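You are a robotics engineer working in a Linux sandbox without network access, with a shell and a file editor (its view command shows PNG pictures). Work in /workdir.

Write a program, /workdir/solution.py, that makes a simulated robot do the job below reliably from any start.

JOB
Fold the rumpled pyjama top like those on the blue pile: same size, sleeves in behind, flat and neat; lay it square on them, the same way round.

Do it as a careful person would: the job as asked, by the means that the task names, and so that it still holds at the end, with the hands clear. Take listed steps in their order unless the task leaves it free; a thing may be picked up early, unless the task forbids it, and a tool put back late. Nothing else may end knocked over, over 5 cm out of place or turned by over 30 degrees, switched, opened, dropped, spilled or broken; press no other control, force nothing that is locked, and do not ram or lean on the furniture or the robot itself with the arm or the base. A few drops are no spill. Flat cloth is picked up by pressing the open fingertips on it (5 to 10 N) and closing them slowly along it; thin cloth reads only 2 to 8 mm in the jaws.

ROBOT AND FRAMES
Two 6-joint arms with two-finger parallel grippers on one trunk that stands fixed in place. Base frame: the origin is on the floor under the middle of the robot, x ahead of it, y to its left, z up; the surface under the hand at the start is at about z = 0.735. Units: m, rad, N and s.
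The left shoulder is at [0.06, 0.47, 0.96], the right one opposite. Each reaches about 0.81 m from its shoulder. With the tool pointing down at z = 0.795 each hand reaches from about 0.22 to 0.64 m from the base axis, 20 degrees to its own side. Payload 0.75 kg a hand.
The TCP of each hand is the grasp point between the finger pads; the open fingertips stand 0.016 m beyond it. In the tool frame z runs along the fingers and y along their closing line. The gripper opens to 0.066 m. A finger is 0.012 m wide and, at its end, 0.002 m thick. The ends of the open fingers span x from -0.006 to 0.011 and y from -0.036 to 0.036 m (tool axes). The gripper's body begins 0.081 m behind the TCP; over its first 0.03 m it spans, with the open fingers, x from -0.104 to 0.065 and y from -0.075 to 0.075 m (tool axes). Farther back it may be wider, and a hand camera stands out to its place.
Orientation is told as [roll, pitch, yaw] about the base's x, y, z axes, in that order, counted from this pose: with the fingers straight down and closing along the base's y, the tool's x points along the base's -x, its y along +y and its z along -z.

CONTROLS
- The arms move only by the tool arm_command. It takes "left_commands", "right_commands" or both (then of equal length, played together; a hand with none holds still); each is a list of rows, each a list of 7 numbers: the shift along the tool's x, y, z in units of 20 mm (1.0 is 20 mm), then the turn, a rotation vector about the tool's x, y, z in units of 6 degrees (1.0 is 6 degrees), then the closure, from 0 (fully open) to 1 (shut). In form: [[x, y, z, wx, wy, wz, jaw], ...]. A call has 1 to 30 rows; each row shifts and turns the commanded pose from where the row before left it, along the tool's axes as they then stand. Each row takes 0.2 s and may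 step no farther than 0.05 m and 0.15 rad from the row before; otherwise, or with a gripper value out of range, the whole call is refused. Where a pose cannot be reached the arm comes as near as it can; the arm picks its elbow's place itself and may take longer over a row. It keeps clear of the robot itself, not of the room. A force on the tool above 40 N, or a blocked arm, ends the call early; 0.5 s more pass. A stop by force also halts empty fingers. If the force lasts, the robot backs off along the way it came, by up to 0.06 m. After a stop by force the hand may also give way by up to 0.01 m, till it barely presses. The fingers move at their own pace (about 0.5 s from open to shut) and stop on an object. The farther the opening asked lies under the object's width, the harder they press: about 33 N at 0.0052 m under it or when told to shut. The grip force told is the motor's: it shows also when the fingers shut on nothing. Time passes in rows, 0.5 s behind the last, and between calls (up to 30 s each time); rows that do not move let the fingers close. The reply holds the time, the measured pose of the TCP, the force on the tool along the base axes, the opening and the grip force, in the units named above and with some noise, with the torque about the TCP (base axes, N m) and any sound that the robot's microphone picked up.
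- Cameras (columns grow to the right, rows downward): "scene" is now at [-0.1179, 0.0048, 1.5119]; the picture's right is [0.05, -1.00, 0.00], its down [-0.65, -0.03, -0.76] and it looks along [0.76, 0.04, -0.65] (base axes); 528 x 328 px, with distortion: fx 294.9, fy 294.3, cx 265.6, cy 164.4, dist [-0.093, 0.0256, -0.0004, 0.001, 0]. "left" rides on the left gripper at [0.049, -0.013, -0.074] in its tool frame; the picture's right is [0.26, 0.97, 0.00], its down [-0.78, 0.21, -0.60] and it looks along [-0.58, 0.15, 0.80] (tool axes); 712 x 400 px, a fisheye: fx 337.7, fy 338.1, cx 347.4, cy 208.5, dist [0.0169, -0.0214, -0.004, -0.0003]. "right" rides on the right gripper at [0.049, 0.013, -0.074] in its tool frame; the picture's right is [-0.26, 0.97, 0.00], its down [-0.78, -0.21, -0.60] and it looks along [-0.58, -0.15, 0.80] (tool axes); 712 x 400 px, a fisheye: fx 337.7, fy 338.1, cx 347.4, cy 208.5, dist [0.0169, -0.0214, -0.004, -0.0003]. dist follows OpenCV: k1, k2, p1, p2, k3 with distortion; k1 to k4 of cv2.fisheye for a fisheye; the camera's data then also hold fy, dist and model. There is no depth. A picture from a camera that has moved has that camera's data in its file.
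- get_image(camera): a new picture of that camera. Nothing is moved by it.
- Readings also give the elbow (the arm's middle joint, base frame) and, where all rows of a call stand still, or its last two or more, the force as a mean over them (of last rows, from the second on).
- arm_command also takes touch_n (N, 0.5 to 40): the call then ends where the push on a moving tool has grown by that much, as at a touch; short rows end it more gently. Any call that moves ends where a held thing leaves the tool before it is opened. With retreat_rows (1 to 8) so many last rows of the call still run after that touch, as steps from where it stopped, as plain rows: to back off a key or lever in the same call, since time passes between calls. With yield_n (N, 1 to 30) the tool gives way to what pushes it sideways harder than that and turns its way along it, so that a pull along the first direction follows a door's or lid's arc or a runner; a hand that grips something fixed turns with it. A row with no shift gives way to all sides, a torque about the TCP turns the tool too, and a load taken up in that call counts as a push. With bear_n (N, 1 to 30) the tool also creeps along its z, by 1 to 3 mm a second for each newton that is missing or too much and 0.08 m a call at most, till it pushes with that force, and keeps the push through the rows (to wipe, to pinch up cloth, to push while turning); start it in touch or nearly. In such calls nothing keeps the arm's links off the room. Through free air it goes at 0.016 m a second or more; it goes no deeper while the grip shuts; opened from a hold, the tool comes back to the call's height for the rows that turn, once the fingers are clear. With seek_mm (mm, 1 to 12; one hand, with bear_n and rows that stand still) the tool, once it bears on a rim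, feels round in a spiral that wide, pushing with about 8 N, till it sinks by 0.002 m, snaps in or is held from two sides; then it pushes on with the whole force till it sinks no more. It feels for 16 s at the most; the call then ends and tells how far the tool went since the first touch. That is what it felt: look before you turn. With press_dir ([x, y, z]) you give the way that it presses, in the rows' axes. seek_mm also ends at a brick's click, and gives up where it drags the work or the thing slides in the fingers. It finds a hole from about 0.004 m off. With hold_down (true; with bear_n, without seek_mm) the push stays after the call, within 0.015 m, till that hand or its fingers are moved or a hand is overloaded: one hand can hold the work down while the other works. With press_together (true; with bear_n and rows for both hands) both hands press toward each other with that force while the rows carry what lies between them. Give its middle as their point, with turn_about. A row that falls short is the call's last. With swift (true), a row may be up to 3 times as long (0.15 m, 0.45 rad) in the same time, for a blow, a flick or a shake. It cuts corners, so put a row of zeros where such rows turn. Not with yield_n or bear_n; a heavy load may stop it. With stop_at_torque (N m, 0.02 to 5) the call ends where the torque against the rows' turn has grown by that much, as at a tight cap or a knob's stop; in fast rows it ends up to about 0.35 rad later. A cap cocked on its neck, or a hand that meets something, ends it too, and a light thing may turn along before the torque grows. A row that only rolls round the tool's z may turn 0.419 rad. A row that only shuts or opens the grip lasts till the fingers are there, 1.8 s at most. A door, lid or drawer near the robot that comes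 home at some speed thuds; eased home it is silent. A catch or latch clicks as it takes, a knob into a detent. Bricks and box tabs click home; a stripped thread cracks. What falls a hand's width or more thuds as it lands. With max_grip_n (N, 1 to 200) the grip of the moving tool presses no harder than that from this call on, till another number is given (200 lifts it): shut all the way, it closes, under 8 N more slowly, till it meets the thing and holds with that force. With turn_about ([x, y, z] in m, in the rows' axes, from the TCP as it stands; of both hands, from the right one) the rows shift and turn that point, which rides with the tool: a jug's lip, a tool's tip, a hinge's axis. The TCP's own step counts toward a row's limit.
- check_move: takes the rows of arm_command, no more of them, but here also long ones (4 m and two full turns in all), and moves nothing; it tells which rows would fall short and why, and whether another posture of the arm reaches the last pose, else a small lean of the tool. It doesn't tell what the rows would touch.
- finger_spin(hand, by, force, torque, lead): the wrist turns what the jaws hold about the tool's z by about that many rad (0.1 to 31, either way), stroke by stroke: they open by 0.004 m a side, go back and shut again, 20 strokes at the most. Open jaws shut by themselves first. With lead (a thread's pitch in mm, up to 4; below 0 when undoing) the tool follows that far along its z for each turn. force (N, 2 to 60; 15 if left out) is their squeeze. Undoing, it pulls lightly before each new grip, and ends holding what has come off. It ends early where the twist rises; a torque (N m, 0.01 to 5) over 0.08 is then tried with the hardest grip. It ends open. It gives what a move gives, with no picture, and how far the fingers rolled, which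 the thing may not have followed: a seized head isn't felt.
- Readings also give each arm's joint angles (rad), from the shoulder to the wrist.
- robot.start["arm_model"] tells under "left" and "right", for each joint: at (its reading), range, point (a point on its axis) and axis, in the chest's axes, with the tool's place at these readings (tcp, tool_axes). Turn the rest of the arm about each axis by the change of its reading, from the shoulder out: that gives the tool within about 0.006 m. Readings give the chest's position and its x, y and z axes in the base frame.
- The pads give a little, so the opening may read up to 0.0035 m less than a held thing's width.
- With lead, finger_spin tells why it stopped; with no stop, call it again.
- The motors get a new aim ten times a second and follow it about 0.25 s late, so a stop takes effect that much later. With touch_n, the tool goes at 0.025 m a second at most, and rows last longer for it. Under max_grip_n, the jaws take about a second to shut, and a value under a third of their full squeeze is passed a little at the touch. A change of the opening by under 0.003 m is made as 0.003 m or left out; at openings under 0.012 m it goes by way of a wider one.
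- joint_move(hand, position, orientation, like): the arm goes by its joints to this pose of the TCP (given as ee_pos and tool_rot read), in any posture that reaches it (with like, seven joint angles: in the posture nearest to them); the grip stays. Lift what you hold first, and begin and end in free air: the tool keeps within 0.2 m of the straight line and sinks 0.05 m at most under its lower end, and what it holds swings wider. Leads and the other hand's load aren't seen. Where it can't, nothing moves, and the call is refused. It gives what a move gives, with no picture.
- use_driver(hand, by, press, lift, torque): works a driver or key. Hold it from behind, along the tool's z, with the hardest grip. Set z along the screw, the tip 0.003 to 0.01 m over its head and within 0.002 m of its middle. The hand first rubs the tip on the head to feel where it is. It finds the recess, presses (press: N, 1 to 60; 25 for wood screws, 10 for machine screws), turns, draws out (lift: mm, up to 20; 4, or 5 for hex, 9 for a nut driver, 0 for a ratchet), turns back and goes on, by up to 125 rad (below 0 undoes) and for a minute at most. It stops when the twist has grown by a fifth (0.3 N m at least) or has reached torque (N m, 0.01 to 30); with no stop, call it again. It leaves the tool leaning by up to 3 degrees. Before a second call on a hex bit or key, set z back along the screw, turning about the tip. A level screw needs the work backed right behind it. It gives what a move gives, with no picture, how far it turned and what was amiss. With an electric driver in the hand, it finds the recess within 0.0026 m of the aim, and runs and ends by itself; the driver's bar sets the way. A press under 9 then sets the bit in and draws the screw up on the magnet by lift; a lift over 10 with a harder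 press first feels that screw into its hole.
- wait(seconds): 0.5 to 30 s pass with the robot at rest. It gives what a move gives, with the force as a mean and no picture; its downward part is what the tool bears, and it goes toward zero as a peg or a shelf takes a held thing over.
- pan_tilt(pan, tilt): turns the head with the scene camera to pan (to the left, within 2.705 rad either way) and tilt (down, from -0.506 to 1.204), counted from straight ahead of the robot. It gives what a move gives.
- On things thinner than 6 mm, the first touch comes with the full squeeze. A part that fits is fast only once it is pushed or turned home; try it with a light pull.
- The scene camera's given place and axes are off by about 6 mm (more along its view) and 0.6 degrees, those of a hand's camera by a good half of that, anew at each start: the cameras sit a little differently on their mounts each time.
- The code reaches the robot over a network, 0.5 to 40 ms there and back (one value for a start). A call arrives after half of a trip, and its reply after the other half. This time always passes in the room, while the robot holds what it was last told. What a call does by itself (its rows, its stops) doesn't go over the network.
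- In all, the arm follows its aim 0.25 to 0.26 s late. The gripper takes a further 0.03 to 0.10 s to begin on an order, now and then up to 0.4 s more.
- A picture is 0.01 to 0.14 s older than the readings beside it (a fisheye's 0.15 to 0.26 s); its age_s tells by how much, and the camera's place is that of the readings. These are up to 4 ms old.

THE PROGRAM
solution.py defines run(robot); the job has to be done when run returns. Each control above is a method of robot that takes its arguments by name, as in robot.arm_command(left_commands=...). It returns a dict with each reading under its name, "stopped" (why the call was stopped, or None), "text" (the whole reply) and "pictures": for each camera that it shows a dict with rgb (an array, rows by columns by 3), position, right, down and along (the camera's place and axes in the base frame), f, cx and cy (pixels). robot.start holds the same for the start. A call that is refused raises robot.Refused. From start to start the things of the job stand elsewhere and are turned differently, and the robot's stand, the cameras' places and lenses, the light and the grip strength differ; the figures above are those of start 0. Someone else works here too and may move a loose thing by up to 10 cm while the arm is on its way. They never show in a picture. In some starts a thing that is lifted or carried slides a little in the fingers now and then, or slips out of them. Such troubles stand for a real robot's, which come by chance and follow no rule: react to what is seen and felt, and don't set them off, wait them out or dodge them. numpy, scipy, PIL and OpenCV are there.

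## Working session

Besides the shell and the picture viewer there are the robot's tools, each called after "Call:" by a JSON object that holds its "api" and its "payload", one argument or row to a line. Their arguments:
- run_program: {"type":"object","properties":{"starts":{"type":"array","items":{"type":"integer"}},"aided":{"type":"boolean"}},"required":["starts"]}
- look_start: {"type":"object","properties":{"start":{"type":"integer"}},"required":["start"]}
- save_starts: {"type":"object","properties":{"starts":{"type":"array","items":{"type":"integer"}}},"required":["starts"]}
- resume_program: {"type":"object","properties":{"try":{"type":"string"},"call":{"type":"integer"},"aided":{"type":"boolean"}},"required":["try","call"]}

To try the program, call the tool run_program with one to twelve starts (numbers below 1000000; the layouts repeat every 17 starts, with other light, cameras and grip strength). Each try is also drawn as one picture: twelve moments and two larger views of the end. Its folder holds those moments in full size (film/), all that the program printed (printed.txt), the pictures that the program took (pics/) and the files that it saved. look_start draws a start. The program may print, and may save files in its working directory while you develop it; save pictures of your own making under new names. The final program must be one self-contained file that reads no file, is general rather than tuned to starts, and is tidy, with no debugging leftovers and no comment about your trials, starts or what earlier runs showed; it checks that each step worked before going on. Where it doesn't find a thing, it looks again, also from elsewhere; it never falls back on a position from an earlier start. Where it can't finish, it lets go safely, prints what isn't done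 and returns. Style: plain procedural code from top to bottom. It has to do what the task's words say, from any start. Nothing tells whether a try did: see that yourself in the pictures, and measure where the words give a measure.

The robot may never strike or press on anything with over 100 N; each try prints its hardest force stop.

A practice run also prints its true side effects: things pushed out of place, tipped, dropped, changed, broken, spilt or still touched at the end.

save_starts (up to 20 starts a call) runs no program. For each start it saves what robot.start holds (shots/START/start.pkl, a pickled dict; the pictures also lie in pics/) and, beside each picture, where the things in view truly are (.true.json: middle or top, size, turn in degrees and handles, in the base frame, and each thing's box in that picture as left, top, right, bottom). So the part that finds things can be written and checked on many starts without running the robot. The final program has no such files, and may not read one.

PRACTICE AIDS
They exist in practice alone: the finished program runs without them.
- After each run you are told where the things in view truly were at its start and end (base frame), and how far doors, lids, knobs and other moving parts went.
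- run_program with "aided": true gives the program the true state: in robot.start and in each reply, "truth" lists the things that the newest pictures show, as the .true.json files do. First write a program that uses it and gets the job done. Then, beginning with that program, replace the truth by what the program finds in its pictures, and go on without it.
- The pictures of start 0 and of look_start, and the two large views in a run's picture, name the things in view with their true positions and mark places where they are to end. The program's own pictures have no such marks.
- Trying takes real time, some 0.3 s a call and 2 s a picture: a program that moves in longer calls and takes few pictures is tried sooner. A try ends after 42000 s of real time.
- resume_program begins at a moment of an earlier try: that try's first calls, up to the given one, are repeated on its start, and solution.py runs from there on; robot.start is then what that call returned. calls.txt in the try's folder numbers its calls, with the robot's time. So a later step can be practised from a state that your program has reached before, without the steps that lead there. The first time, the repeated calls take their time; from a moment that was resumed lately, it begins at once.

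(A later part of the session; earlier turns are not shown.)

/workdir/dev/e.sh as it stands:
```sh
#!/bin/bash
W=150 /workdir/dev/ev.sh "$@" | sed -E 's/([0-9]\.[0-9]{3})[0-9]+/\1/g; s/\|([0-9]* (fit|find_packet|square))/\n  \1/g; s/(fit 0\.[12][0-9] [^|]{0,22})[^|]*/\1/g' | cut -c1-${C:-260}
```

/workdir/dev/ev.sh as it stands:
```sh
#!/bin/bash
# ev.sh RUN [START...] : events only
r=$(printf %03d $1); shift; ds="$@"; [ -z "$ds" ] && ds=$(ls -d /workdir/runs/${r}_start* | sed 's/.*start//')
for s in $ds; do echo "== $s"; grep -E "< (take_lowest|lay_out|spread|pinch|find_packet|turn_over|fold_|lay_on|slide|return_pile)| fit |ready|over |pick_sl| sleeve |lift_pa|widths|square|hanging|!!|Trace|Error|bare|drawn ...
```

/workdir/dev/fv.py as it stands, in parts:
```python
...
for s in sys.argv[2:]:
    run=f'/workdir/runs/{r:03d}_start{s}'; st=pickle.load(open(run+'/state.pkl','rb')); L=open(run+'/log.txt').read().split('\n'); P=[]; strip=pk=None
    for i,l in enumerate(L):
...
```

Call:
{"api": "run_program", "payload": {
  "starts": [69,74,76,78,79,72],
  "aided": true
}}

```text
start 69: the program ran to its end; ended at 248 s after 154 calls; force stops 0; side effects: none; picture: runs/044_start69/film.png
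truly, at the start (base frame, m): rumpled pyjama top middle [0.464, 0.088, 0.757], its own corners (two of the hem, then the upper outer ends) [[0.418, 0.057, 0.738], [0.467, 0.095, 0.737], [0.507, 0.032, 0.736], [0.402, 0.195, 0.737]], the middle of its top edge [0.504, 0.13, 0.737], 22% lying open; slatted drainer middle [0.32, -0.355, 0.744], turned 0.0 degrees; pink soap middle [0.32, -0.47, 0.747], turned 0.0 degrees; folded pyjama top middle [0.54, 0.405, 0.766], turned -94.0 degrees
truly, at the end (base frame, m): rumpled pyjama top middle [0.52, 0.404, 0.788], its own corners (two of the hem, then the upper outer ends) [[0.629, 0.429, 0.785], [0.615, 0.358, 0.787], [0.542, 0.441, 0.784], [0.538, 0.342, 0.792]], the middle of its top edge [0.623, 0.391, 0.791], 26% lying open; pink soap middle [0.32, -0.47, 0.747], turned 0.0 degrees; soap dish middle [0.32, -0.595, 0.75], turned 0.0 degrees; slatted drainer middle [0.32, -0.355, 0.744], turned 0.0 degrees; soap lid middle [0.32, -0.72, 0.759], turned 0.0 degrees; folded pyjama top middle [0.546, 0.404, 0.766], turned -102.0 degrees; folded pyjama top middle [0.555, 0.403, 0.745], turned -105.0 degrees

start 74: the program ran to its end; ended at 243 s after 159 calls; force stops 0; side effects: none; picture: runs/044_start74/film.png
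truly, at the start (base frame, m): rumpled pyjama top middle [0.449, 0.0, 0.757], its own corners (two of the hem, then the upper outer ends) [[0.399, -0.024, 0.738], [0.453, 0.006, 0.737], [0.483, -0.061, 0.736], [0.403, 0.114, 0.737]], the middle of its top edge [0.494, 0.036, 0.737], 22% lying open; slatted drainer middle [0.32, -0.355, 0.744], turned 0.0 degrees; folded pyjama top middle [0.535, 0.392, 0.766], turned -96.0 degrees; folded pyjama top middle [0.545, 0.389, 0.745], turned -99.0 degrees
truly, at the end (base frame, m): rumpled pyjama top middle [0.558, 0.377, 0.791], its own corners (two of the hem, then the upper outer ends) [[0.61, 0.406, 0.784], [0.595, 0.349, 0.787], [0.535, 0.438, 0.785], [0.586, 0.326, 0.794]], the middle of its top edge [0.626, 0.346, 0.778], 24% lying open; pink soap middle [0.32, -0.47, 0.747], turned 0.0 degrees; soap dish middle [0.32, -0.595, 0.75], turned 0.0 degrees; slatted drainer middle [0.32, -0.355, 0.744], turned 0.0 degrees; soap lid middle [0.32, -0.72, 0.759], turned 0.0 degrees; folded pyjama top middle [0.531, 0.38, 0.766], turned -95.0 degrees; folded pyjama top middle [0.541, 0.379, 0.745], turned -97.0 degrees
Not done: the top does not lie neatly folded on the pile.

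start 76: the program ran to its end; ended at 239 s after 154 calls; force stops 1, the hardest at 52 N; side effects: none; picture: runs/044_start76/film.png
truly, at the start (base frame, m): rumpled pyjama top middle [0.477, 0.047, 0.757], its own corners (two of the hem, then the upper outer ends) [[0.439, 0.007, 0.738], [0.479, 0.054, 0.737], [0.531, 0.002, 0.736], [0.394, 0.137, 0.736]], the middle of its top edge [0.507, 0.097, 0.737], 22% lying open; slatted drainer middle [0.32, -0.355, 0.744], turned 0.0 degrees; folded pyjama top middle [0.456, 0.407, 0.766], turned -90.0 degrees; folded pyjama top middle [0.466, 0.41, 0.745], turned -92.0 degrees; pink soap middle [0.32, -0.47, 0.747], turned 0.0 degrees
truly, at the end (base frame, m): rumpled pyjama top middle [0.442, 0.413, 0.791], its own corners (two of the hem, then the upper outer ends) [[0.535, 0.454, 0.786], [0.537, 0.379, 0.786], [0.447, 0.457, 0.782], [0.482, 0.361, 0.792]], the middle of its top edge [0.544, 0.412, 0.778], 25% lying open; pink soap middle [0.32, -0.47, 0.747], turned 0.0 degrees; soap dish middle [0.32, -0.595, 0.75], turned 0.0 degrees; slatted drainer middle [0.32, -0.355, 0.744], turned 0.0 degrees; folded pyjama top middle [0.459, 0.424, 0.766], turned -89.0 degrees; soap lid middle [0.32, -0.72, 0.759], turned 0.0 degrees; folded pyjama top middle [0.469, 0.428, 0.745], turned -91.0 degrees

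start 78: the program ran to its end; ended at 252 s after 157 calls; force stops 0; side effects: none; picture: runs/044_start78/film.png
truly, at the start (base frame, m): rumpled pyjama top middle [0.475, -0.005, 0.757], its own corners (two of the hem, then the upper outer ends) [[0.427, -0.033, 0.738], [0.478, 0.001, 0.737], [0.514, -0.063, 0.736], [0.42, 0.105, 0.736]], the middle of its top edge [0.517, 0.035, 0.737], 22% lying open; slatted drainer middle [0.32, -0.355, 0.744], turned 0.0 degrees; folded pyjama top middle [0.478, 0.344, 0.766], turned -59.0 degrees; folded pyjama top middle [0.484, 0.349, 0.745], turned -61.0 degrees
truly, at the end (base frame, m): rumpled pyjama top middle [0.463, 0.325, 0.789], its own corners (two of the hem, then the upper outer ends) [[0.528, 0.411, 0.788], [0.546, 0.356, 0.786], [0.427, 0.364, 0.791], [0.53, 0.3, 0.792]], the middle of its top edge [0.552, 0.392, 0.778], 26% lying open; pink soap middle [0.32, -0.47, 0.747], turned 0.0 degrees; soap dish middle [0.32, -0.595, 0.75], turned 0.0 degrees; slatted drainer middle [0.32, -0.355, 0.744], turned 0.0 degrees; soap lid middle [0.32, -0.72, 0.759], turned 0.0 degrees; folded pyjama top middle [0.486, 0.334, 0.766], turned -58.0 degrees; folded pyjama top middle [0.491, 0.338, 0.745], turned -60.0 degrees

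start 79: the program ran to its end; ended at 251 s after 162 calls; force stops 0; side effects: none; picture: runs/044_start79/film.png
truly, at the start (base frame, m): rumpled pyjama top middle [0.442, -0.031, 0.757], its own corners (two of the hem, then the upper outer ends) [[0.389, -0.048, 0.738], [0.447, -0.026, 0.737], [0.466, -0.097, 0.736], [0.414, 0.089, 0.737]], the middle of its top edge [0.493, -0.003, 0.737], 22% lying open; slatted drainer middle [0.32, -0.355, 0.744], turned 0.0 degrees; folded pyjama top middle [0.459, 0.335, 0.766], turned -96.0 degrees; folded pyjama top middle [0.469, 0.333, 0.745], turned -98.0 degrees; pink soap middle [0.32, -0.47, 0.747], turned 0.0 degrees
truly, at the end (base frame, m): rumpled pyjama top middle [0.423, 0.338, 0.789], its own corners (two of the hem, then the upper outer ends) [[0.507, 0.339, 0.789], [0.508, 0.312, 0.788], [0.446, 0.384, 0.789], [0.453, 0.288, 0.793]], the middle of its top edge [0.531, 0.314, 0.782], 26% lying open; pink soap middle [0.32, -0.47, 0.747], turned 0.0 degrees; soap dish middle [0.32, -0.595, 0.75], turned 0.0 degrees; slatted drainer middle [0.32, -0.355, 0.744], turned 0.0 degrees; soap lid middle [0.32, -0.72, 0.759], turned 0.0 degrees; folded pyjama top middle [0.457, 0.332, 0.766], turned -102.0 degrees; folded pyjama top middle [0.467, 0.33, 0.745], turned -105.0 degrees
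Not done: the top does not lie neatly folded on the pile.

start 72: the program ran to its end; ended at 327 s after 187 calls; force stops 0; side effects: none; picture: runs/044_start72/film.png
truly, at the start (base frame, m): rumpled pyjama top middle [0.501, 0.026, 0.757], its own corners (two of the hem, then the upper outer ends) [[0.445, 0.025, 0.738], [0.507, 0.03, 0.737], [0.506, -0.044, 0.736], [0.506, 0.149, 0.737]], the middle of its top edge [0.557, 0.04, 0.737], 22% lying open; slatted drainer middle [0.37, -0.305, 0.744], turned 0.0 degrees; folded pyjama top middle [0.461, 0.38, 0.766], turned -104.0 degrees; folded pyjama top middle [0.471, 0.38, 0.745], turned -107.0 degrees; pink soap middle [0.37, -0.42, 0.747], turned 0.0 degrees
truly, at the end (base frame, m): rumpled pyjama top middle [0.482, -0.142, 0.747], its own corners (two of the hem, then the upper outer ends) [[0.397, -0.093, 0.75], [0.391, -0.161, 0.738], [0.435, -0.112, 0.755], [0.445, -0.204, 0.745]], the middle of its top edge [0.375, -0.151, 0.737], 27% lying open; soap dish middle [0.37, -0.545, 0.75], turned 0.0 degrees; pink soap middle [0.37, -0.42, 0.747], turned 0.0 degrees; soap lid middle [0.37, -0.67, 0.759], turned 0.0 degrees; folded pyjama top middle [0.459, 0.393, 0.766], turned -109.0 degrees; slatted drainer middle [0.37, -0.305, 0.744], turned 0.0 degrees; folded pyjama top middle [0.469, 0.395, 0.745], turned -111.0 degrees
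Not done: the top does not lie neatly folded on the pile.
```

```bash
cd /workdir/dev; C=330 ./e.sh 44; grep -H "TRUE\|square\|stopped\| over " ../runs/044*/log.txt | sed 's/..\/runs\/044_start//; s/\/log.txt//' | cut -c1-330; python3 fv.py 44 69 74 76 78 79 72
```

```text
== 69
30 tl=0.251|44 tl=0.403|48 hanging 0.325 0.241|51 hanging 0.320 0.241|60 lay_out=right
  60 fit 0.45 [0.463 -0.139] -42 [1.015 1.009] hem-1:0.0 hem1:0.0 sid-1:0.0 sid1:0.5 sle-1:0.1|80 draw_over=None
  83 fit 0.68 [0.36 -0.27] -89 [1.017 0.976] hem1:0.9 nec-1:0.9 sho-1:0.2 sle1:0.6|105 draw_over=None
  108 fit 0.97 [0.368 -0.266] -89 [0.981 1. ] sid1:0.9
  130 fit 0.94 [0.391 -0.263] -89 [0.985 1. ] hem1:0.9|130 widths [0.168 0.168 0.17 0.168 0.16 ] [0.08 0.09]|143 drawn [-0.005 0.158] {'left': array([0.451, -0.037]), 'right': array([0.337, -0.048])}
  153 find_packet={centre:[0.395 0.004], angle:-1.646, size:[0.215 0.175], fill:0.977}|158 bare 2 1331
  167 find_packet={centre:[0.428 -0.136], angle:3.122, size:[0.219 0.178], fill:0.979}|171 bare 43 1263
  180 find_packet={centre:[0.428 -0.136], angle:3.122, size:[0.219 0.178], fill:0.979}|196 bare 0 1089|197 lift_packet=|205 over -0.015 [[0, 0, 0, 0, 0, 0, 0], [0, 0, 1, 0, 0, 0, 0], [0, 0, 0, 0, 0, 0, 0], [18, 16, 11, 3, 0, 0, 0]]|214 over -0.009 [[0, 0, 0, 0, 0, 0, 0], [0, 0, 0, 0, 0, 0, 0], [5, 0, 0, 0, 0, 0, 0], [13, 11, 5, 
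  229 square [-0.015 -0.002] 0.0 [[6, 1, 0, -3, -6, -6, 0], [2, 2, 4, 1, -1, -1, -1], [3, -1, -2, -4, -4, -3, -5], [13, 12, 9, 6, 4, 1, 1]]|238 bare 6 1025|247 return_pile=T|
== 72
25 tl=0.231|42 tl=0.422|46 hanging 0.269 0.158|48 hanging 0.287 0.194|57 lay_out=right
  57 fit 0.38 [0.493 -0.134] -49 [1.012 1.015] hem-1:0.0 hem1:0.0 nec-1:0.9 sho-1:0.4 sid-1:0.0 sid1:0.7 sle-1:0.0|77 draw_over=None
  80 fit 0.65 [0.387 -0.252] -91 [1.018 1.001] hem-1:0.8 nec-1:0.0 sid-1:0.9|101 draw_over=None
  104 fit 0.96 [0.39 -0.229] -85 [1.018 1.001] hem-1:0.8
  128 fit 0.83 [0.407 -0.221] -88 [0.998 1.01 ] hem1:0.8|128 widths [0.188 0.176 0.171 0.168 0.156] [0.088 0.1 ]|139 !! right hand out of reach, approached as far as the arm can: row 9 (row 9: joint 2 at its end (1 is at the shoulder); short by 0.001 m and 0.0 ra|148 drawn [0.004 0.159] {'left': array([0.463, 0.022]), 'right': a
  159 find_packet={centre:[0.413 0.047], angle:-1.604, size:[0.219 0.179], fill:0.977}|164 bare 0 1375
  174 find_packet={centre:[0.494 -0.139], angle:3.139, size:[0.221 0.19 ], fill:0.978}|177 bare 45 1435
  186 find_packet={centre:[0.494 -0.137], angle:3.139, size:[0.221 0.19 ], fill:0.978}|208 pinch=F|208 lift_packet=None
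  212 find_packet={centre:[0.522 -0.137], angle:3.261, size:[0.214 0.19 ], fill:0.953}|216 bare 7 1545
  223 find_packet={centre:[0.461 -0.135], angle:3.104, size:[0.214 0.19 ], fill:0.958}|246 pinch=F|246 lift_packet=None
  250 find_packet={centre:[0.484 -0.133], angle:3.139, size:[0.212 0.19 ], fill:0.969}|274 pinch=F|274 lift_packet=None
  278 find_packet={centre:[0.509 -0.133], angle:3.174, size:[0.211 0.191], fill:0.950}|282 bare 17 1539
  288 find_packet={centre:[0.459 -0.134], angle:3.192, size:[0.212 0.191], fill:0.949}|310 pinch=F|310 lift_packet=None|318 bare 6 1087|326 return_pile=T|
== 74
26 tl=0.238|41 tl=0.394|45 hanging 0.324 0.213|47 hanging 0.326 0.226|56 lay_out=right
  56 fit 0.55 [0.491 -0.138] -40 [1.015 1.031] hem-1:0.0 hem1:0.0 sid-1:0.1 sid1:0.6 sle-1:0.9|76 draw_over=None
  79 fit 0.75 [0.369 -0.273] -89 [1.018 0.965] hem-1:0.9 nec-1:0.3 sle1:0.2|100 draw_over=None
  104 fit 0.95 [0.37 -0.267] -93 [1.019 0.995] nec1:0.9
  127 fit 0.95 [0.383 -0.257] -94 [0.982 0.989] hem1:0.9 nec-1:0.9 nec1:0.8|127 widths [0.168 0.168 0.171 0.168 0.161] [0.096 0.072]|140 drawn [0.014 0.153] {'left': array([0.47 , -0.041]), 'right': array([0.352, -0.043])}
  150 find_packet={centre:[0.418 -0.001], angle:-1.776, size:[0.216 0.174], fill:0.978}|155 bare 0 1359
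  164 find_packet={centre:[0.444 -0.139], angle:3.139, size:[0.225 0.174], fill:0.980}|168 bare 43 1265
  177 find_packet={centre:[0.444 -0.139], angle:3.139, size:[0.225 0.174], fill:0.980}|191 bare 0 1133|193 lift_packet=|201 over -0.010 [[0, 0, 0, 0, 0, 0, 0], [0, 0, 0, 0, 0, 0, 0], [0, 0, 0, 0, 0, 2, 0], [10, 10, 12, 10, 6, 0, 0]]|210 over -0.008 [[0, 0, 0, 0, 0, 0, 0], [0, 0, 0, 0, 0, 0, 0], [0, 0, 0, 0, 0, 0, 0], [8, 8, 10, 
  225 square F 0.0 [[38, 32, 40, 48, 44, 34, 20], [-8, -2, -3, -2, 0, -4, -2], [2, 0, 0, 2, 1, 2, 0], [2, 2, 2, 16, 14, 12, -2]]|233 bare 0 1227|242 return_pile=T|
== 76
26 tl=0.224|40 tl=0.440|44 hanging 0.324 0.229|46 hanging 0.354 0.224|55 lay_out=right
  55 fit 0.47 [0.479 -0.109] -41 [1.012 0.983] hem-1:0.0 hem1:0.0 sid-1:0.0 sid1:0.7 sle-1:0.2|75 draw_over=None
  78 fit 0.69 [0.361 -0.262] -95 [0.999 0.975] nec-1:0.2 sid-1:0.9 sle1:0.7|99 draw_over=None
  102 fit 0.94 [0.363 -0.261] -91 [1.003 0.999] sid1:0.9 sle1:0.9
  124 fit 0.97 [0.381 -0.25 ] -90 [0.992 1.004] hem1:0.9|124 widths [0.176 0.172 0.172 0.168 0.16 ] [0.088 0.088]|137 drawn [0.003 0.154] {'left': array([0.442, -0.029]), 'right': array([0.328, -0.038])}
  148 find_packet={centre:[0.39 0.005], angle:-1.627, size:[0.22 0.172], fill:0.964}|153 bare 0 1332
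  163 find_packet={centre:[0.433 -0.138], angle:3.139, size:[0.231 0.171], fill:0.968}|165 bare 39 1265
  175 find_packet={centre:[0.432 -0.139], angle:3.122, size:[0.23 0.172], fill:0.967}|187 !! stopped in row 12 (right hand): the force on the tool passed its limit at 52 N (the readings are from after the stop); the commanded pose is no|196 bare 0 1044|198 lift_packet=|205 over -0.008 [[0, 0, 0, 0, 0, 0, 0], [0, 0, 0, 0, 0, 0, 0
  220 square [-0.001 -0.009] 0.0 [[6, -6, -12, -6, 0, 2, 4], [-10, -4, -4, -4, -4, -6, -4], [-6, -6, -6, -6, -6, -6, -2], [0, 14, 14, 14, 14, 16, 10]]|230 bare 38 1163|238 return_pile=T|
== 78
7 bare 24 1084|38 tl=0.270|52 tl=0.419|56 hanging 0.313 0.205|59 hanging 0.313 0.219|68 lay_out=right
  68 fit 0.42 [0.451 -0.159] -42 [1.016 0.979] hem-1:0.0 hem1:0.0 sho-1:0.9 sid-1:0.0 sid1:0.6 sle-1:0.0|87 draw_over=None
  90 fit 0.81 [0.372 -0.286] -88 [1.013 1.002] nec-1:0.4 sho-1:0.8 sle1:0.9|112 draw_over=None
  115 fit 0.98 [0.364 -0.261] -90 [1.002 0.995]
  143 fit 0.88 [0.403 -0.254] -88 [0.983 1. ] hem1:0.8|143 widths [0.16 0.17 0.17 0.164 0.154] [0.08 0.083]|156 drawn [-0.004 0.159] {'left': array([0.461, -0.029]), 'right': array([0.353, -0.041])}
  167 find_packet={centre:[0.406 0.009], angle:-1.681, size:[0.218 0.166], fill:0.977}|171 bare 0 1470
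  181 find_packet={centre:[0.437 -0.128], angle:3.139, size:[0.223 0.168], fill:0.982}|184 bare 16 1302
  194 find_packet={centre:[0.437 -0.128], angle:3.139, size:[0.223 0.168], fill:0.984}|209 bare 0 1085|211 lift_packet=|219 over -0.000 [[0, 0, 0, 0, 0, 0, 0], [0, 0, 0, 0, 0, 0, 1], [0, 0, 0, 0, 0, 1, 0], [0, 1, 2, 1, 0, 0, 0]]
  234 square [-0.01 0.006] 0.0 [[-2, -7, -14, -12, -4, -2, -2], [-6, -5, -4, -4, -2, -1, 2], [0, 0, -1, -1, 1, 3, 2], [-1, 0, -1, 1, 2, 4, -4]]|243 bare 102 1363|251 return_pile=T|
== 79
40 tl=0.234|54 tl=0.403|58 hanging 0.317 0.206|61 hanging 0.318 0.232|70 lay_out=right
  70 fit 0.42 [0.446 -0.16 ] -43 [1.011 1.01 ] hem-1:0.0 hem1:0.0 sho-1:0.6 sid-1:0.0 sid1:0.5 sle-1:0.1|89 draw_over=None
  93 fit 0.72 [0.376 -0.312] -88 [1.017 0.998] hem-1:0.9 nec-1:0.0 nec1:0.7 sho-1:0.2 sle1:0.5|113 draw_over=None
  117 fit 0.95 [0.384 -0.269] -88 [1.019 1.006] sle1:0.9
  140 fit 0.91 [0.401 -0.259] -88 [0.999 1.001] hem-1:0.9 hem1:0.8|140 widths [0.179 0.174 0.172 0.169 0.158] [0.096 0.084]|153 drawn [-0.012 0.152] {'left': array([0.45, -0.03]), 'right': array([0.338, -0.044])}
  165 find_packet={centre:[0.391 -0.009], angle:-1.597, size:[0.22 0.171], fill:0.988}|170 bare 0 1361
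  180 find_packet={centre:[0.445 -0.15 ], angle:3.139, size:[0.226 0.172], fill:0.996}|183 bare 42 1213
  192 find_packet={centre:[0.446 -0.15 ], angle:3.157, size:[0.227 0.173], fill:0.987}|207 bare 0 1238|209 lift_packet=|217 over -0.005 [[0, 0, 0, 0, 0, 0, 0], [0, 0, 0, 0, 0, 0, 0], [5, 2, 3, 3, 3, 1, 2], [9, 7, 1, 0, 0, 0, 0]]
  232 square [0.022 -0.039] 0.001 [[49, 41, 42, 33, 18, 12, 11], [9, 3, -7, -14, -19, -25, -32], [-38, -22, -22, -26, -30, -33, -35], [-44, 17, 41, 34|242 bare 9 1103|250 return_pile=T|
69: 205.9  2025 over -0.015091465848601401 [[0, 0, 0, 0, 0, 0, 0], [0, 0, 1, 0, 0, 0, 0], [0, 0, 0, 0, 0, 0, 0], [18, 16, 11, 3, 0, 0, 0]]
69: 214.3  2182 over -0.009359284395450052 [[0, 0, 0, 0, 0, 0, 0], [0, 0, 0, 0, 0, 0, 0], [5, 0, 0, 0, 0, 0, 0], [13, 11, 5, 0, 0, 0, 0]]
69: 229.3  2332 square [-0.015 -0.002] 0.0 [[6, 1, 0, -3, -6, -6, 0], [2, 2, 4, 1, -1, -1, -1], [3, -1, -2, -4, -4, -3, -5], [13, 12, 9, 6, 4, 1, 1]]
69: 234.9  2337 TRUE laid centre [-26, -6, 11] top 31 corners [[-123, 80, 3], [-117, -96, 18], [77, -92, 5], [78, 92, 1]] neck [78, 2, 14] hem [76, 41, 7] [78, -29, 10] 0.27
69: 247.8  2468 TRUE end centre [-25, -5, 11] top 33 corners [[-123, 82, 3], [-116, -95, 10], [76, -92, 5], [78, 92, 1]] neck [78, 3, 14] hem [76, 42, 8] [77, -31, 10] 0.26
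72: 310.8  2910 TRUE laid centre [6, -233, -30] top -4 corners [[-97, -153, -33], [-85, -320, -24], [93, -324, -32], [111, -153, -34]] neck [-102, -229, -40] hem [-73, -174, -27] [-87, -241, -39] 0.27
72: 326.8  2931 TRUE end centre [196, -498, -30] top -4 corners [[68, -471, -33], [153, -616, -24], [255, -380, -34], [314, -541, -32]] neck [98, -542, -40] hem [100, -480, -27] [116, -546, -39] 0.27
74: 201.6  1776 over -0.010356894474681883 [[0, 0, 0, 0, 0, 0, 0], [0, 0, 0, 0, 0, 0, 0], [0, 0, 0, 0, 0, 2, 0], [10, 10, 12, 10, 6, 0, 0]]
74: 210.2  1960 over -0.008358321566508111 [[0, 0, 0, 0, 0, 0, 0], [0, 0, 0, 0, 0, 0, 0], [0, 0, 0, 0, 0, 0, 0], [8, 8, 10, 8, 4, 0, 0]]
74: 225.1  2097 square False 0.0 [[38, 32, 40, 48, 44, 34, 20], [-8, -2, -3, -2, 0, -4, -2], [2, 0, 0, 2, 1, 2, 0], [2, 2, 2, 16, 14, 12, -2]]
74: 230.5  2102 TRUE laid centre [25, -5, 16] top 73 corners [[-55, 78, 17], [-43, -95, 21], [127, -81, -3], [132, 57, -5]] neck [95, -27, 1] hem [74, 29, 7] [66, -27, 9] 0.23
74: 242.8  2259 TRUE end centre [27, -1, 14] top 62 corners [[-55, 79, 18], [-38, -95, 16], [127, -78, -3], [133, 59, -10]] neck [98, -26, 1] hem [76, 33, 7] [66, -25, 10] 0.24
76: 187.7  1614   #119 15  r[ 0.348 -0.223  0.755] e[-23.  -0.   5.] F[ 1. -3.  1.] w18.2 q4=-0.5 !! stopped in row 12 (right hand): the force on the tool passed its limit at 52 N (the readings are from after the stop); the commanded pose is now the measured one
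76: 205.7  2011 over -0.008761031929462948 [[0, 0, 0, 0, 0, 0, 0], [0, 0, 0, 0, 0, 0, 0], [0, 0, 0, 0, 0, 0, 0], [0, 14, 12, 8, 6, 0, 0]]
76: 220.9  2130 square [-0.001 -0.009] 0.0 [[6, -6, -12, -6, 0, 2, 4], [-10, -4, -4, -4, -4, -6, -4], [-6, -6, -6, -6, -6, -6, -2], [0, 14, 14, 14, 14, 16, 10]]
76: 226.3  2135 TRUE laid centre [-17, -11, 15] top 40 corners [[-112, -76, 21], [-106, 74, 17], [65, -105, 15], [86, 71, 17]] neck [85, -13, 1] hem [77, 28, 10] [77, -47, 13] 0.24
76: 238.8  2287 TRUE end centre [-17, -11, 14] top 40 corners [[-110, -75, 23], [-106, 74, 17], [65, -106, 13], [87, 68, 25]] neck [85, -13, 1] hem [77, 29, 9] [77, -46, 9] 0.25
78: 219.4  2056 over -0.00047470391913485843 [[0, 0, 0, 0, 0, 0, 0], [0, 0, 0, 0, 0, 0, 1], [0, 0, 0, 0, 0, 1, 0], [0, 1, 2, 1, 0, 0, 0]]
78: 234.2  2176 square [-0.01   0.006] 0.0 [[-2, -7, -14, -12, -4, -2, -2], [-6, -5, -4, -4, -2, -1, 2], [0, 0, -1, -1, 1, 3, 2], [-1, 0, -1, 1, 2, 4, -4]]
78: 239.6  2182 TRUE laid centre [-28, -3, 13] top 40 corners [[-124, -76, 26], [-114, 88, 12], [61, -97, 11], [81, 82, 1]] neck [82, -5, 1] hem [76, 31, 10] [59, -22, 11] 0.25
78: 251.7  2330 TRUE end centre [-24, 5, 12] top 43 corners [[-116, 89, 13], [-106, -80, 29], [68, -90, 9], [80, 98, 19]] neck [87, 14, 1] hem [76, 43, 11] [63, -13, 9] 0.26
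79: 217.4  2348 over -0.005314995209896284 [[0, 0, 0, 0, 0, 0, 0], [0, 0, 0, 0, 0, 0, 0], [5, 2, 3, 3, 3, 1, 2], [9, 7, 1, 0, 0, 0, 0]]
79: 232.6  2485 square [ 0.022 -0.039] 0.00114 [[49, 41, 42, 33, 18, 12, 11], [9, 3, -7, -14, -19, -25, -32], [-38, -22, -22, -26, -30, -33, -35], [-44, 17, 41, 34, 24, 13, 4]]
79: 238.2  2490 TRUE laid centre [-35, -6, 12] top 33 corners [[-129, 77, 6], [-124, -100, 13], [62, 78, 12], [82, -83, 13]] neck [74, -7, 4] hem [45, 17, 14] [53, -11, 13] 0.26
79: 250.5  2601 TRUE end centre [-35, -1, 12] top 35 corners [[-128, 81, 5], [-124, -94, 19], [65, 83, 13], [81, -75, 18]] neck [76, -2, 5] hem [47, 17, 12] [54, -9, 11] 0.26
(2000, 1362, 3)
```

View /workdir/pics/a.png

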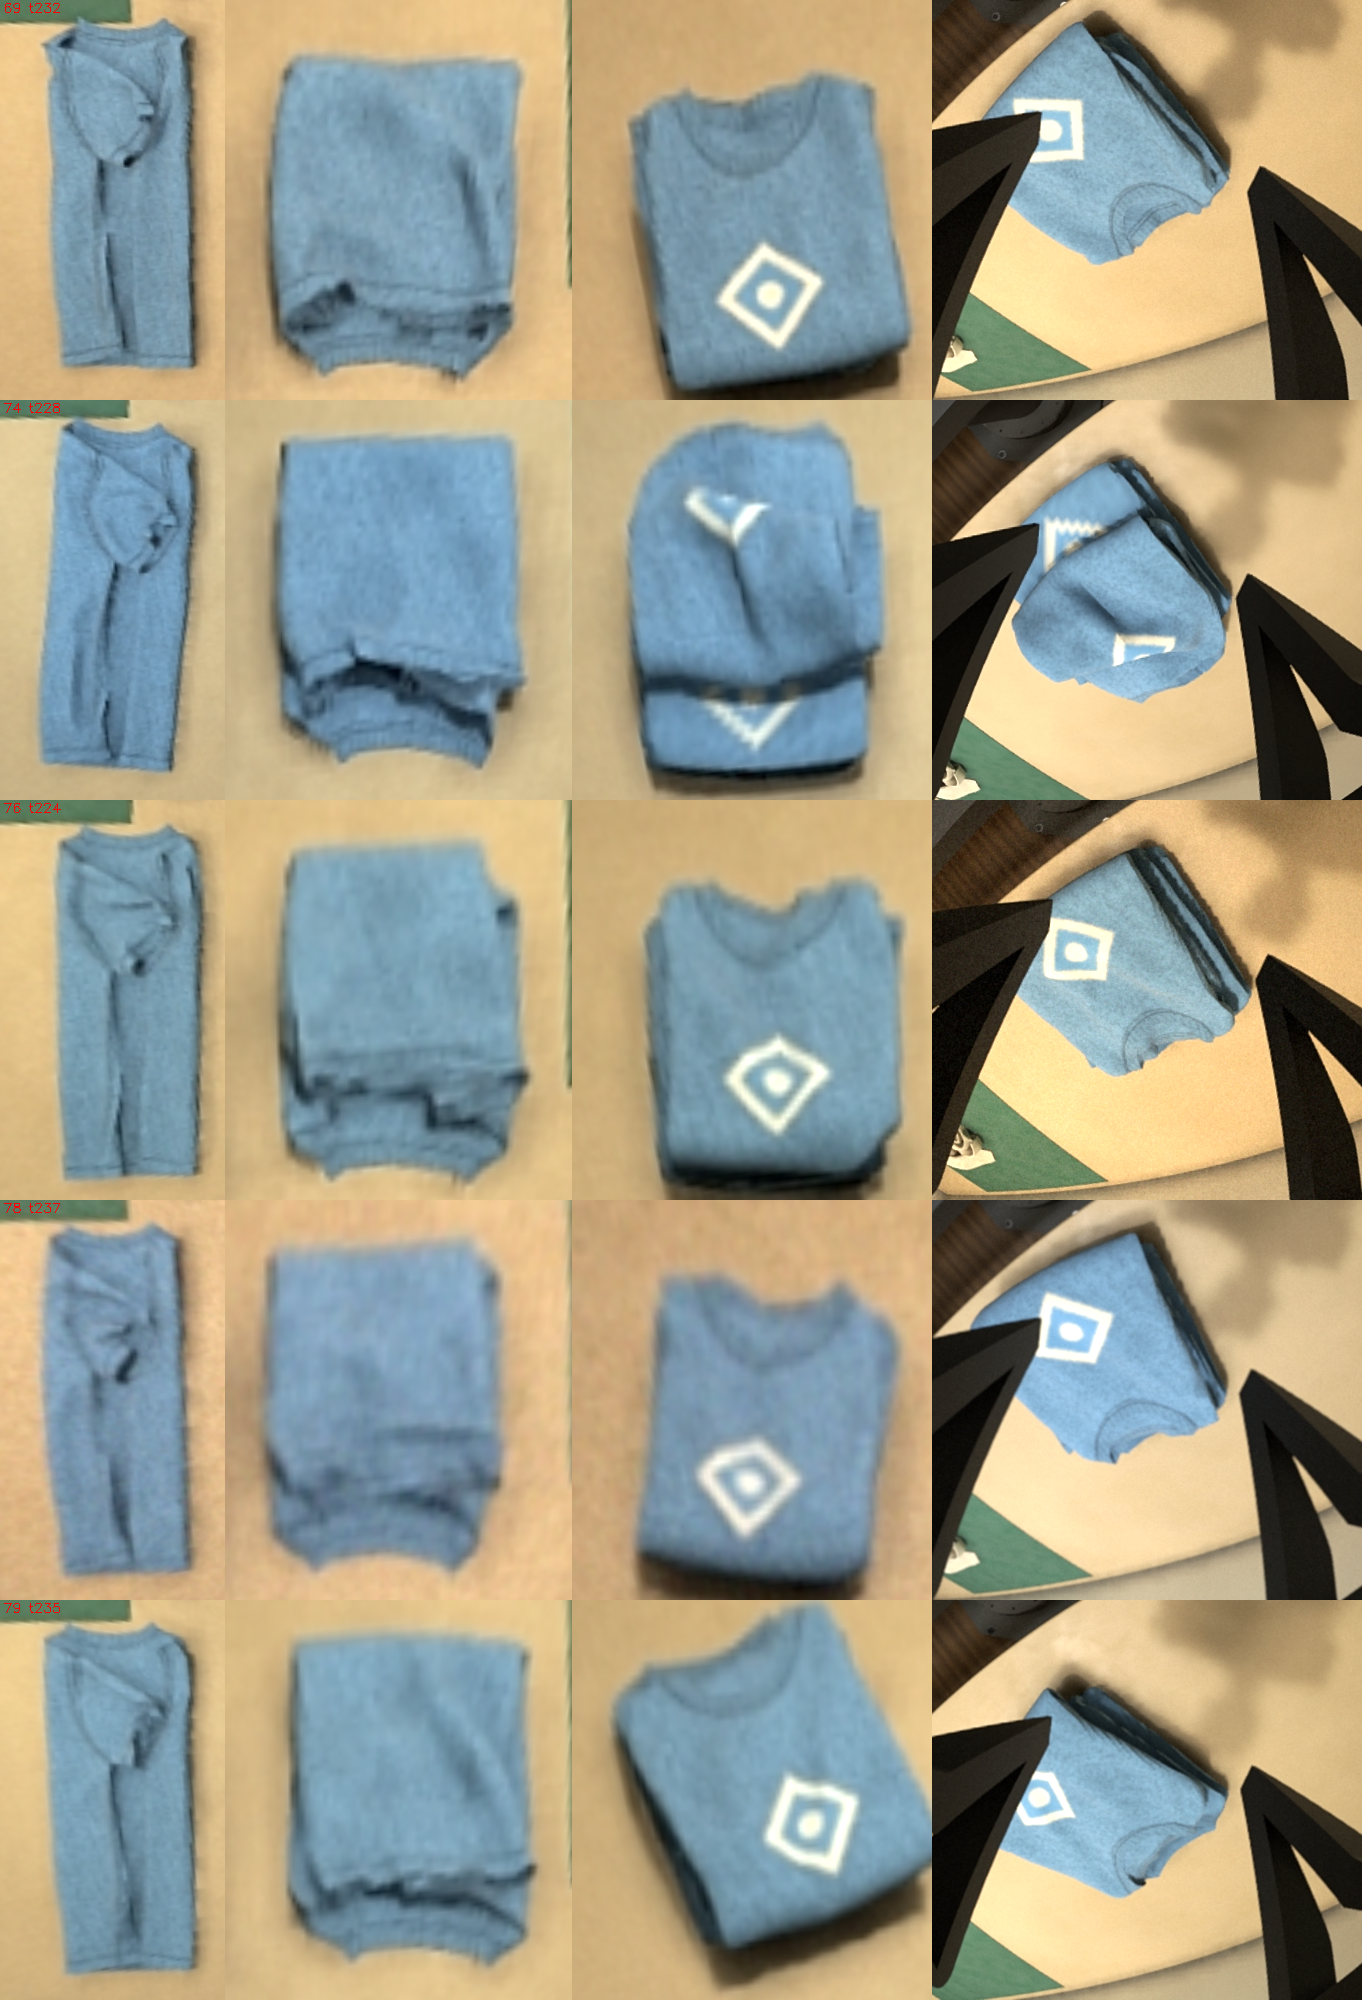

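```bash
cd /workdir/dev; for s in 74 79 69 76 78; do echo == $s; tac ../runs/044_start$s/log.txt | awk '/ square /{f=1} f{print} / over /{if(f){c=1}} c{n++; if(n>4) exit}' | tac | grep -v "^.* < \| square \| over " | sed -E 's/\[\[.*\]\] //' | cut -c1-200; done
```

```text
== 74
 205.9  1870   #136 pic ['156_scene'] [0.229, 0.108, 1.007] 0.08 pile (0.396, 0.114, 0.766, 3.0) (0.408, 0.12, 0.745, 0.0)
 209.3  1939   #137 14  l[0.422 0.176 0.812] e[-6. -1. -3.] F[-9.  6.  4.] w7.2 q4=0.1 r[0.423 0.02  0.811] e[-3. -5. -3.] F[-14. -15.   4.] w6.2 q4=0.1
 210.2  1959   #138 1  l[0.429 0.176 0.814] e[ 2. -1. -1.] F[-11.   6.   2.] w7.2 q4=0.1 r[0.43  0.028 0.818] e[3. 4. 3.] F[-19. -24.   0.] w6.2 q4=0.1
 210.2  1960   #139 pic ['159_scene'] [0.403, 0.104, 0.813] 0.21 pile (0.396, 0.114, 0.766, 3.0) (0.408, 0.12, 0.745, 0.0)
 212.7  1997   #140 8  l[0.504 0.176 0.826] e[ 2.  0. -1.] F[-14.   8.   1.] w50.2 q4=0.1 r[0.504 0.026 0.831] e[2. 2. 3.] F[-16. -16.   0.] w49.9 q4=0.1
 213.8  1998   #141 3  l[0.507 0.175 0.909] e[ 5. -1.  2.] F[ 1.  0. -7.] w50.2 q4=0.1 r[0.506 0.028 0.908] e[ 5.  4. -0.] F[-4. -2. -7.] w49.9 q4=0.1
 216.0  2007   #142 8  l[0.364 0.172 0.813] e[ 0.  2. -1.] F[ 2. -1.  6.] w3.1 q4=0.3 r[0.373 0.048 0.816] e[4. 2. 3.] F[2. 4. 4.] w5.0 q4=0.1
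 217.3  2029   #143 1  l[0.367 0.17  0.813] e[ 3. -0. -0.] F[-6.  6.  2.] w3.1 q4=0.3 r[0.369 0.046 0.814] e[ 0. -0.  0.] F[11. 16. -6.] w4.1 q4=0.1
 220.2  2075   #144 11  l[0.513 0.172 0.804] e[ 4. -3. -1.] F[-14.   7.   2.] w3.1 q4=0.3 r[0.51  0.049 0.8  ] e[-3.  2. -1.] F[-16. -14.   5.] w4.1 q4=0.6
 221.3  2092   #145 3  l[0.512 0.174 0.887] e[ 3. -2.  1.] F[-0. -1. -6.] w3.1 q4=0.2 r[0.513 0.049 0.884] e[1. 2. 2.] F[-3. -2. -7.] w4.1 q4=0.5
 225.1  2096   #146 16  l[0.242 0.497 1.035] e[ 3. -3.  5.] F[ 6. -1. -1.] w66.0 q4=-0.0 r[ 0.243 -0.498  1.033] e[3. 2. 3.] F[ 2. -1. -8.] w66.0 q4=0.0
 225.1  2097   #147 pic ['168_scene'] [0.493, 0.092, 0.778] 0.23 pile
== 79
 212.9  2262   #139 pic ['160_scene'] [0.255, 0.075, 0.99] 0.07 pile (0.406, 0.1, 0.766, 5.0) (0.418, 0.108, 0.745, 3.0)
 216.6  2332   #140 14  l[0.423 0.171 0.812] e[-2. -5. -3.] F[-10.   6.   4.] w6.7 q4=0.1 r[0.434 0.029 0.813] e[-6. -3. -1.] F[-16. -17.   5.] w7.3 q4=0.2
 217.4  2347   #141 1  l[0.425 0.174 0.816] e[-0. -1.  1.] F[10. -9. -5.] w6.7 q4=0.1 r[0.444 0.035 0.817] e[4. 4. 3.] F[-18. -19.   3.] w7.0 q4=0.2
 217.4  2348   #142 pic ['163_scene'] [0.423, 0.092, 0.803] 0.21 pile (0.411, 0.102, 0.766, 7.0) (0.423, 0.112, 0.745, 4.0)
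 219.9  2383   #143 8  l[0.5   0.184 0.826] e[-0.  1. -1.] F[-14.   7.   1.] w49.8 q4=0.1 r[0.518 0.039 0.832] e[3. 1. 3.] F[-22. -19.   2.] w50.3 q4=0.2
 221.1  2392   #144 3  l[0.501 0.184 0.909] e[1. 1. 2.] F[-0.  0. -6.] w49.8 q4=0.1 r[0.52  0.04  0.912] e[5. 1. 4.] F[18. 17. -1.] w50.3 q4=0.2
 223.9  2411   #145 8  l[0.364 0.167 0.811] e[-1.  7. -2.] F[1. 0. 4.] w4.0 q4=0.3 r[0.382 0.037 0.815] e[ 6. -0.  1.] F[4. 4. 4.] w4.0 q4=0.1
 224.7  2424   #146 1  l[0.367 0.157 0.815] e[ 2. -4.  2.] F[-8.  9.  2.] w4.0 q4=0.3 r[0.377 0.037 0.817] e[1. 0. 3.] F[14. 18. -3.] w4.0 q4=0.1
 227.6  2464   #147 11  l[0.51  0.167 0.806] e[ 1. -7.  1.] F[-13.   7.   2.] w4.0 q4=0.3 r[0.515 0.05  0.805] e[-5.  5.  4.] F[-20. -14.   6.] w4.0 q4=0.7
 228.8  2477   #148 3  l[0.515 0.164 0.887] e[  5. -10.   1.] F[-1. -1. -6.] w4.0 q4=0.2 r[0.518 0.049 0.886] e[-1.  4.  5.] F[-2. -2. -6.] w4.0 q4=0.6
 232.6  2484   #149 16  l[0.246 0.497 1.038] e[ 6. -3.  8.] F[ 5. -1.  0.] w66.0 q4=-0.0 r[ 0.243 -0.496  1.037] e[3. 4. 7.] F[ 3.  2. -9.] w66.0 q4=-0.0
 232.6  2485   #150 pic ['172_scene'] [0.517, 0.117, 0.781] 0.26 pile
== 69
 210.1  2104   #131 pic ['151_scene'] [0.252, 0.09, 0.997] 0.08 pile (0.397, 0.092, 0.766, 6.0) (0.408, 0.101, 0.745, 4.0)
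 213.6  2165   #132 14  l[0.424 0.18  0.812] e[-3. -1. -3.] F[-10.   7.   4.] w7.2 q4=0.1 r[0.43  0.016 0.815] e[-2.  1.  1.] F[-15. -18.   3.] w7.8 q4=0.1
 214.3  2181   #133 1  l[0.429 0.18  0.813] e[ 1. -1. -1.] F[-14.   7.   1.] w7.0 q4=0.1 r[0.433 0.016 0.815] e[1. 1. 1.] F[-16. -18.   3.] w7.8 q4=0.1
 214.3  2182   #134 pic ['154_scene'] [0.417, 0.092, 0.816] 0.22 pile (0.399, 0.092, 0.766, 6.0) (0.411, 0.101, 0.745, 3.0)
 216.8  2228   #135 8  l[0.504 0.184 0.824] e[ 1.  1. -3.] F[-15.   8.   1.] w49.9 q4=0.1 r[0.509 0.015 0.831] e[ 2. -2.  2.] F[-1. -0. -1.] w49.9 q4=0.1
 218.0  2236   #136 3  l[0.507 0.183 0.907] e[4. 0. 0.] F[-2.  1. -7.] w49.9 q4=0.1 r[0.51  0.014 0.908] e[ 3. -3. -1.] F[10.  8. -4.] w49.9 q4=0.1
 220.7  2257   #137 8  l[0.355 0.16  0.811] e[ 0.  4. -3.] F[ 3. -2.  5.] w3.5 q4=0.3 r[0.368 0.029 0.808] e[ 2. -4. -5.] F[3. 4. 4.] w3.8 q4=0.1
 221.6  2276   #138 1  l[0.357 0.154 0.815] e[ 3. -2.  2.] F[-7.  8.  1.] w3.5 q4=0.3 r[0.367 0.035 0.816] e[2. 2. 2.] F[ -7. -12.  -2.] w4.1 q4=0.1
 224.3  2320   #139 11  l[0.499 0.167 0.806] e[ 0. -2.  1.] F[-14.   8.   2.] w3.5 q4=0.3 r[0.508 0.045 0.805] e[-1.  3.  3.] F[-17. -16.   4.] w4.1 q4=0.5
 225.5  2328   #140 3  l[0.502 0.167 0.889] e[ 3. -2.  3.] F[-2.  1. -7.] w3.5 q4=0.2 r[0.509 0.046 0.886] e[0. 4. 4.] F[ 0.  1. -6.] w4.1 q4=0.5
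 229.3  2331   #141 16  l[0.243 0.498 1.035] e[ 3. -2.  5.] F[ 2. -2. -8.] w65.5 q4=-0.0 r[ 0.242 -0.498  1.035] e[2. 2. 5.] F[ 3.  1. -7.] w66.1 q4=0.0
 229.3  2332   #142 pic ['163_scene'] [0.476, 0.102, 0.791] 0.27 pile
== 76
 201.5  1933   #131 pic ['152_scene'] [0.226, 0.074, 1.018] 0.08 pile (0.39, 0.089, 0.766, 2.0) (0.401, 0.095, 0.745, 0.0)
 205.0  1994   #132 14  l[0.426 0.145 0.815] e[  1. -11.   1.] F[-12.   8.   3.] w7.6 q4=0.2 r[0.426 0.01  0.817] e[0. 5. 3.] F[-16. -20.   1.] w6.9 q4=0.1
 205.7  2010   #133 1  l[0.424 0.155 0.816] e[-1. -1.  1.] F[ 13. -11.  -4.] w7.6 q4=0.2 r[0.424 0.005 0.814] e[-2. -1. -0.] F[17. 22. -4.] w6.9 q4=0.1
 205.7  2010   #134 pic ['155_scene'] [0.412, 0.081, 0.823] 0.19 pile (0.39, 0.089, 0.766, 2.0) (0.401, 0.095, 0.745, 0.0)
 208.1  2045   #135 8  l[0.5   0.159 0.827] e[0. 1. 0.] F[-15.   9.   1.] w50.2 q4=0.1 r[0.499 0.006 0.828] e[-2. -2. -0.] F[ 3.  3. -3.] w49.8 q4=0.1
 209.3  2051   #136 3  l[0.5   0.163 0.911] e[-1.  5.  4.] F[-2.  1. -7.] w50.2 q4=0.1 r[0.5   0.008 0.91 ] e[-1.  0.  2.] F[11. 13. -4.] w49.8 q4=0.1
 212.0  2069   #137 8  l[0.355 0.16  0.808] e[-0.  1. -6.] F[-2.  3.  4.] w4.0 q4=0.4 r[0.359 0.031 0.81 ] e[-0. -3. -3.] F[3. 3. 5.] w4.3 q4=0.1
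 213.0  2083   #138 1  l[0.358 0.156 0.82 ] e[ 3. -2.  6.] F[-3.  2. -9.] w4.0 q4=0.4 r[0.362 0.037 0.816] e[3. 3. 2.] F[-6. -9.  3.] w4.3 q4=0.1
 215.7  2123   #139 11  l[0.501 0.161 0.812] e[ 1. -2.  6.] F[-14.   7.   2.] w4.0 q4=0.3 r[0.504 0.038 0.805] e[0. 3. 2.] F[-18. -17.   2.] w4.3 q4=0.4
 217.1  2127   #140 3  l[0.501 0.166 0.896] e[ 1.  3. 10.] F[-3.  1. -7.] w4.0 q4=0.3 r[0.503 0.038 0.889] e[-0.  3.  6.] F[20. 19. -2.] w4.3 q4=0.4
 220.9  2130   #141 16  l[0.235 0.506 1.018] e[ -5.   6. -12.] F[ 5. -1. -7.] w66.0 q4=0.1 r[ 0.238 -0.499  1.026] e[-2.  1. -4.] F[ 4.  2. -7.] w65.7 q4=0.0
 220.9  2130   #142 pic ['164_scene'] [0.475, 0.079, 0.778] 0.24 pile
== 78
 214.9  1969   #134 pic ['154_scene'] [0.242, 0.101, 1.0] 0.07 pile (0.396, 0.095, 0.766, -4.0) (0.405, 0.094, 0.745, -6.0)
 218.5  2038   #135 14  l[0.433 0.162 0.814] e[-3. -2. -1.] F[-11.   8.   4.] w7.1 q4=0.1 r[0.418 0.002 0.815] e[-7.  0.  1.] F[-14. -16.   2.] w6.8 q4=0.1
 219.4  2056   #136 1  l[0.436 0.164 0.814] e[-0. -0. -0.] F[-12.   7.   3.] w7.1 q4=0.1 r[0.425 0.003 0.814] e[ 1.  1. -1.] F[-17. -19.   2.] w6.8 q4=0.1
 219.4  2056   #137 pic ['157_scene'] [0.413, 0.091, 0.813] 0.2 pile (0.396, 0.095, 0.766, -4.0) (0.405, 0.094, 0.745, -6.0)
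 221.8  2097   #138 8  l[0.514 0.162 0.827] e[ 3.  3. -0.] F[-15.  10.   2.] w50.7 q4=0.1 r[ 0.503 -0.004  0.832] e[ 3. -1.  4.] F[-8. -9. -4.] w50.0 q4=0.1
 223.0  2101   #139 3  l[0.515 0.161 0.908] e[4. 3. 1.] F[-2.  0. -6.] w50.7 q4=0.1 r[ 0.503 -0.004  0.908] e[ 3. -0.  0.] F[16. 15. -1.] w50.0 q4=0.1
 225.7  2119   #140 8  l[0.37  0.164 0.813] e[ 2.  4. -0.] F[ 2. -2.  5.] w4.4 q4=0.3 r[0.362 0.036 0.808] e[ 3. -1. -6.] F[1. 3. 4.] w3.7 q4=0.1
 226.4  2130   #141 1  l[0.37  0.159 0.815] e[ 2. -1.  2.] F[-8.  7.  3.] w4.4 q4=0.3 r[0.362 0.036 0.814] e[ 3. -0.  0.] F[ 8. 13. -6.] w4.1 q4=0.1
 229.2  2166   #142 11  l[0.511 0.146 0.807] e[-1. -4.  1.] F[-16.   8.   2.] w4.4 q4=0.3 r[0.502 0.026 0.806] e[-1.  2.  2.] F[-19. -18.   3.] w4.1 q4=0.3
 230.4  2173   #143 3  l[0.513 0.145 0.888] e[ 1. -5.  3.] F[-0.  1. -6.] w4.4 q4=0.2 r[0.503 0.026 0.888] e[-0.  3.  4.] F[-2. -2. -7.] w4.1 q4=0.2
 234.2  2176   #144 16  l[0.245 0.497 1.03 ] e[ 5. -3.  0.] F[ 7. -0. -2.] w66.0 q4=0.0 r[ 0.242 -0.5    1.036] e[ 2. -0.  6.] F[ 3.  0. -9.] w66.0 q4=0.0
 234.2  2176   #145 pic ['166_scene'] [0.477, 0.084, 0.778] 0.25 pile
```

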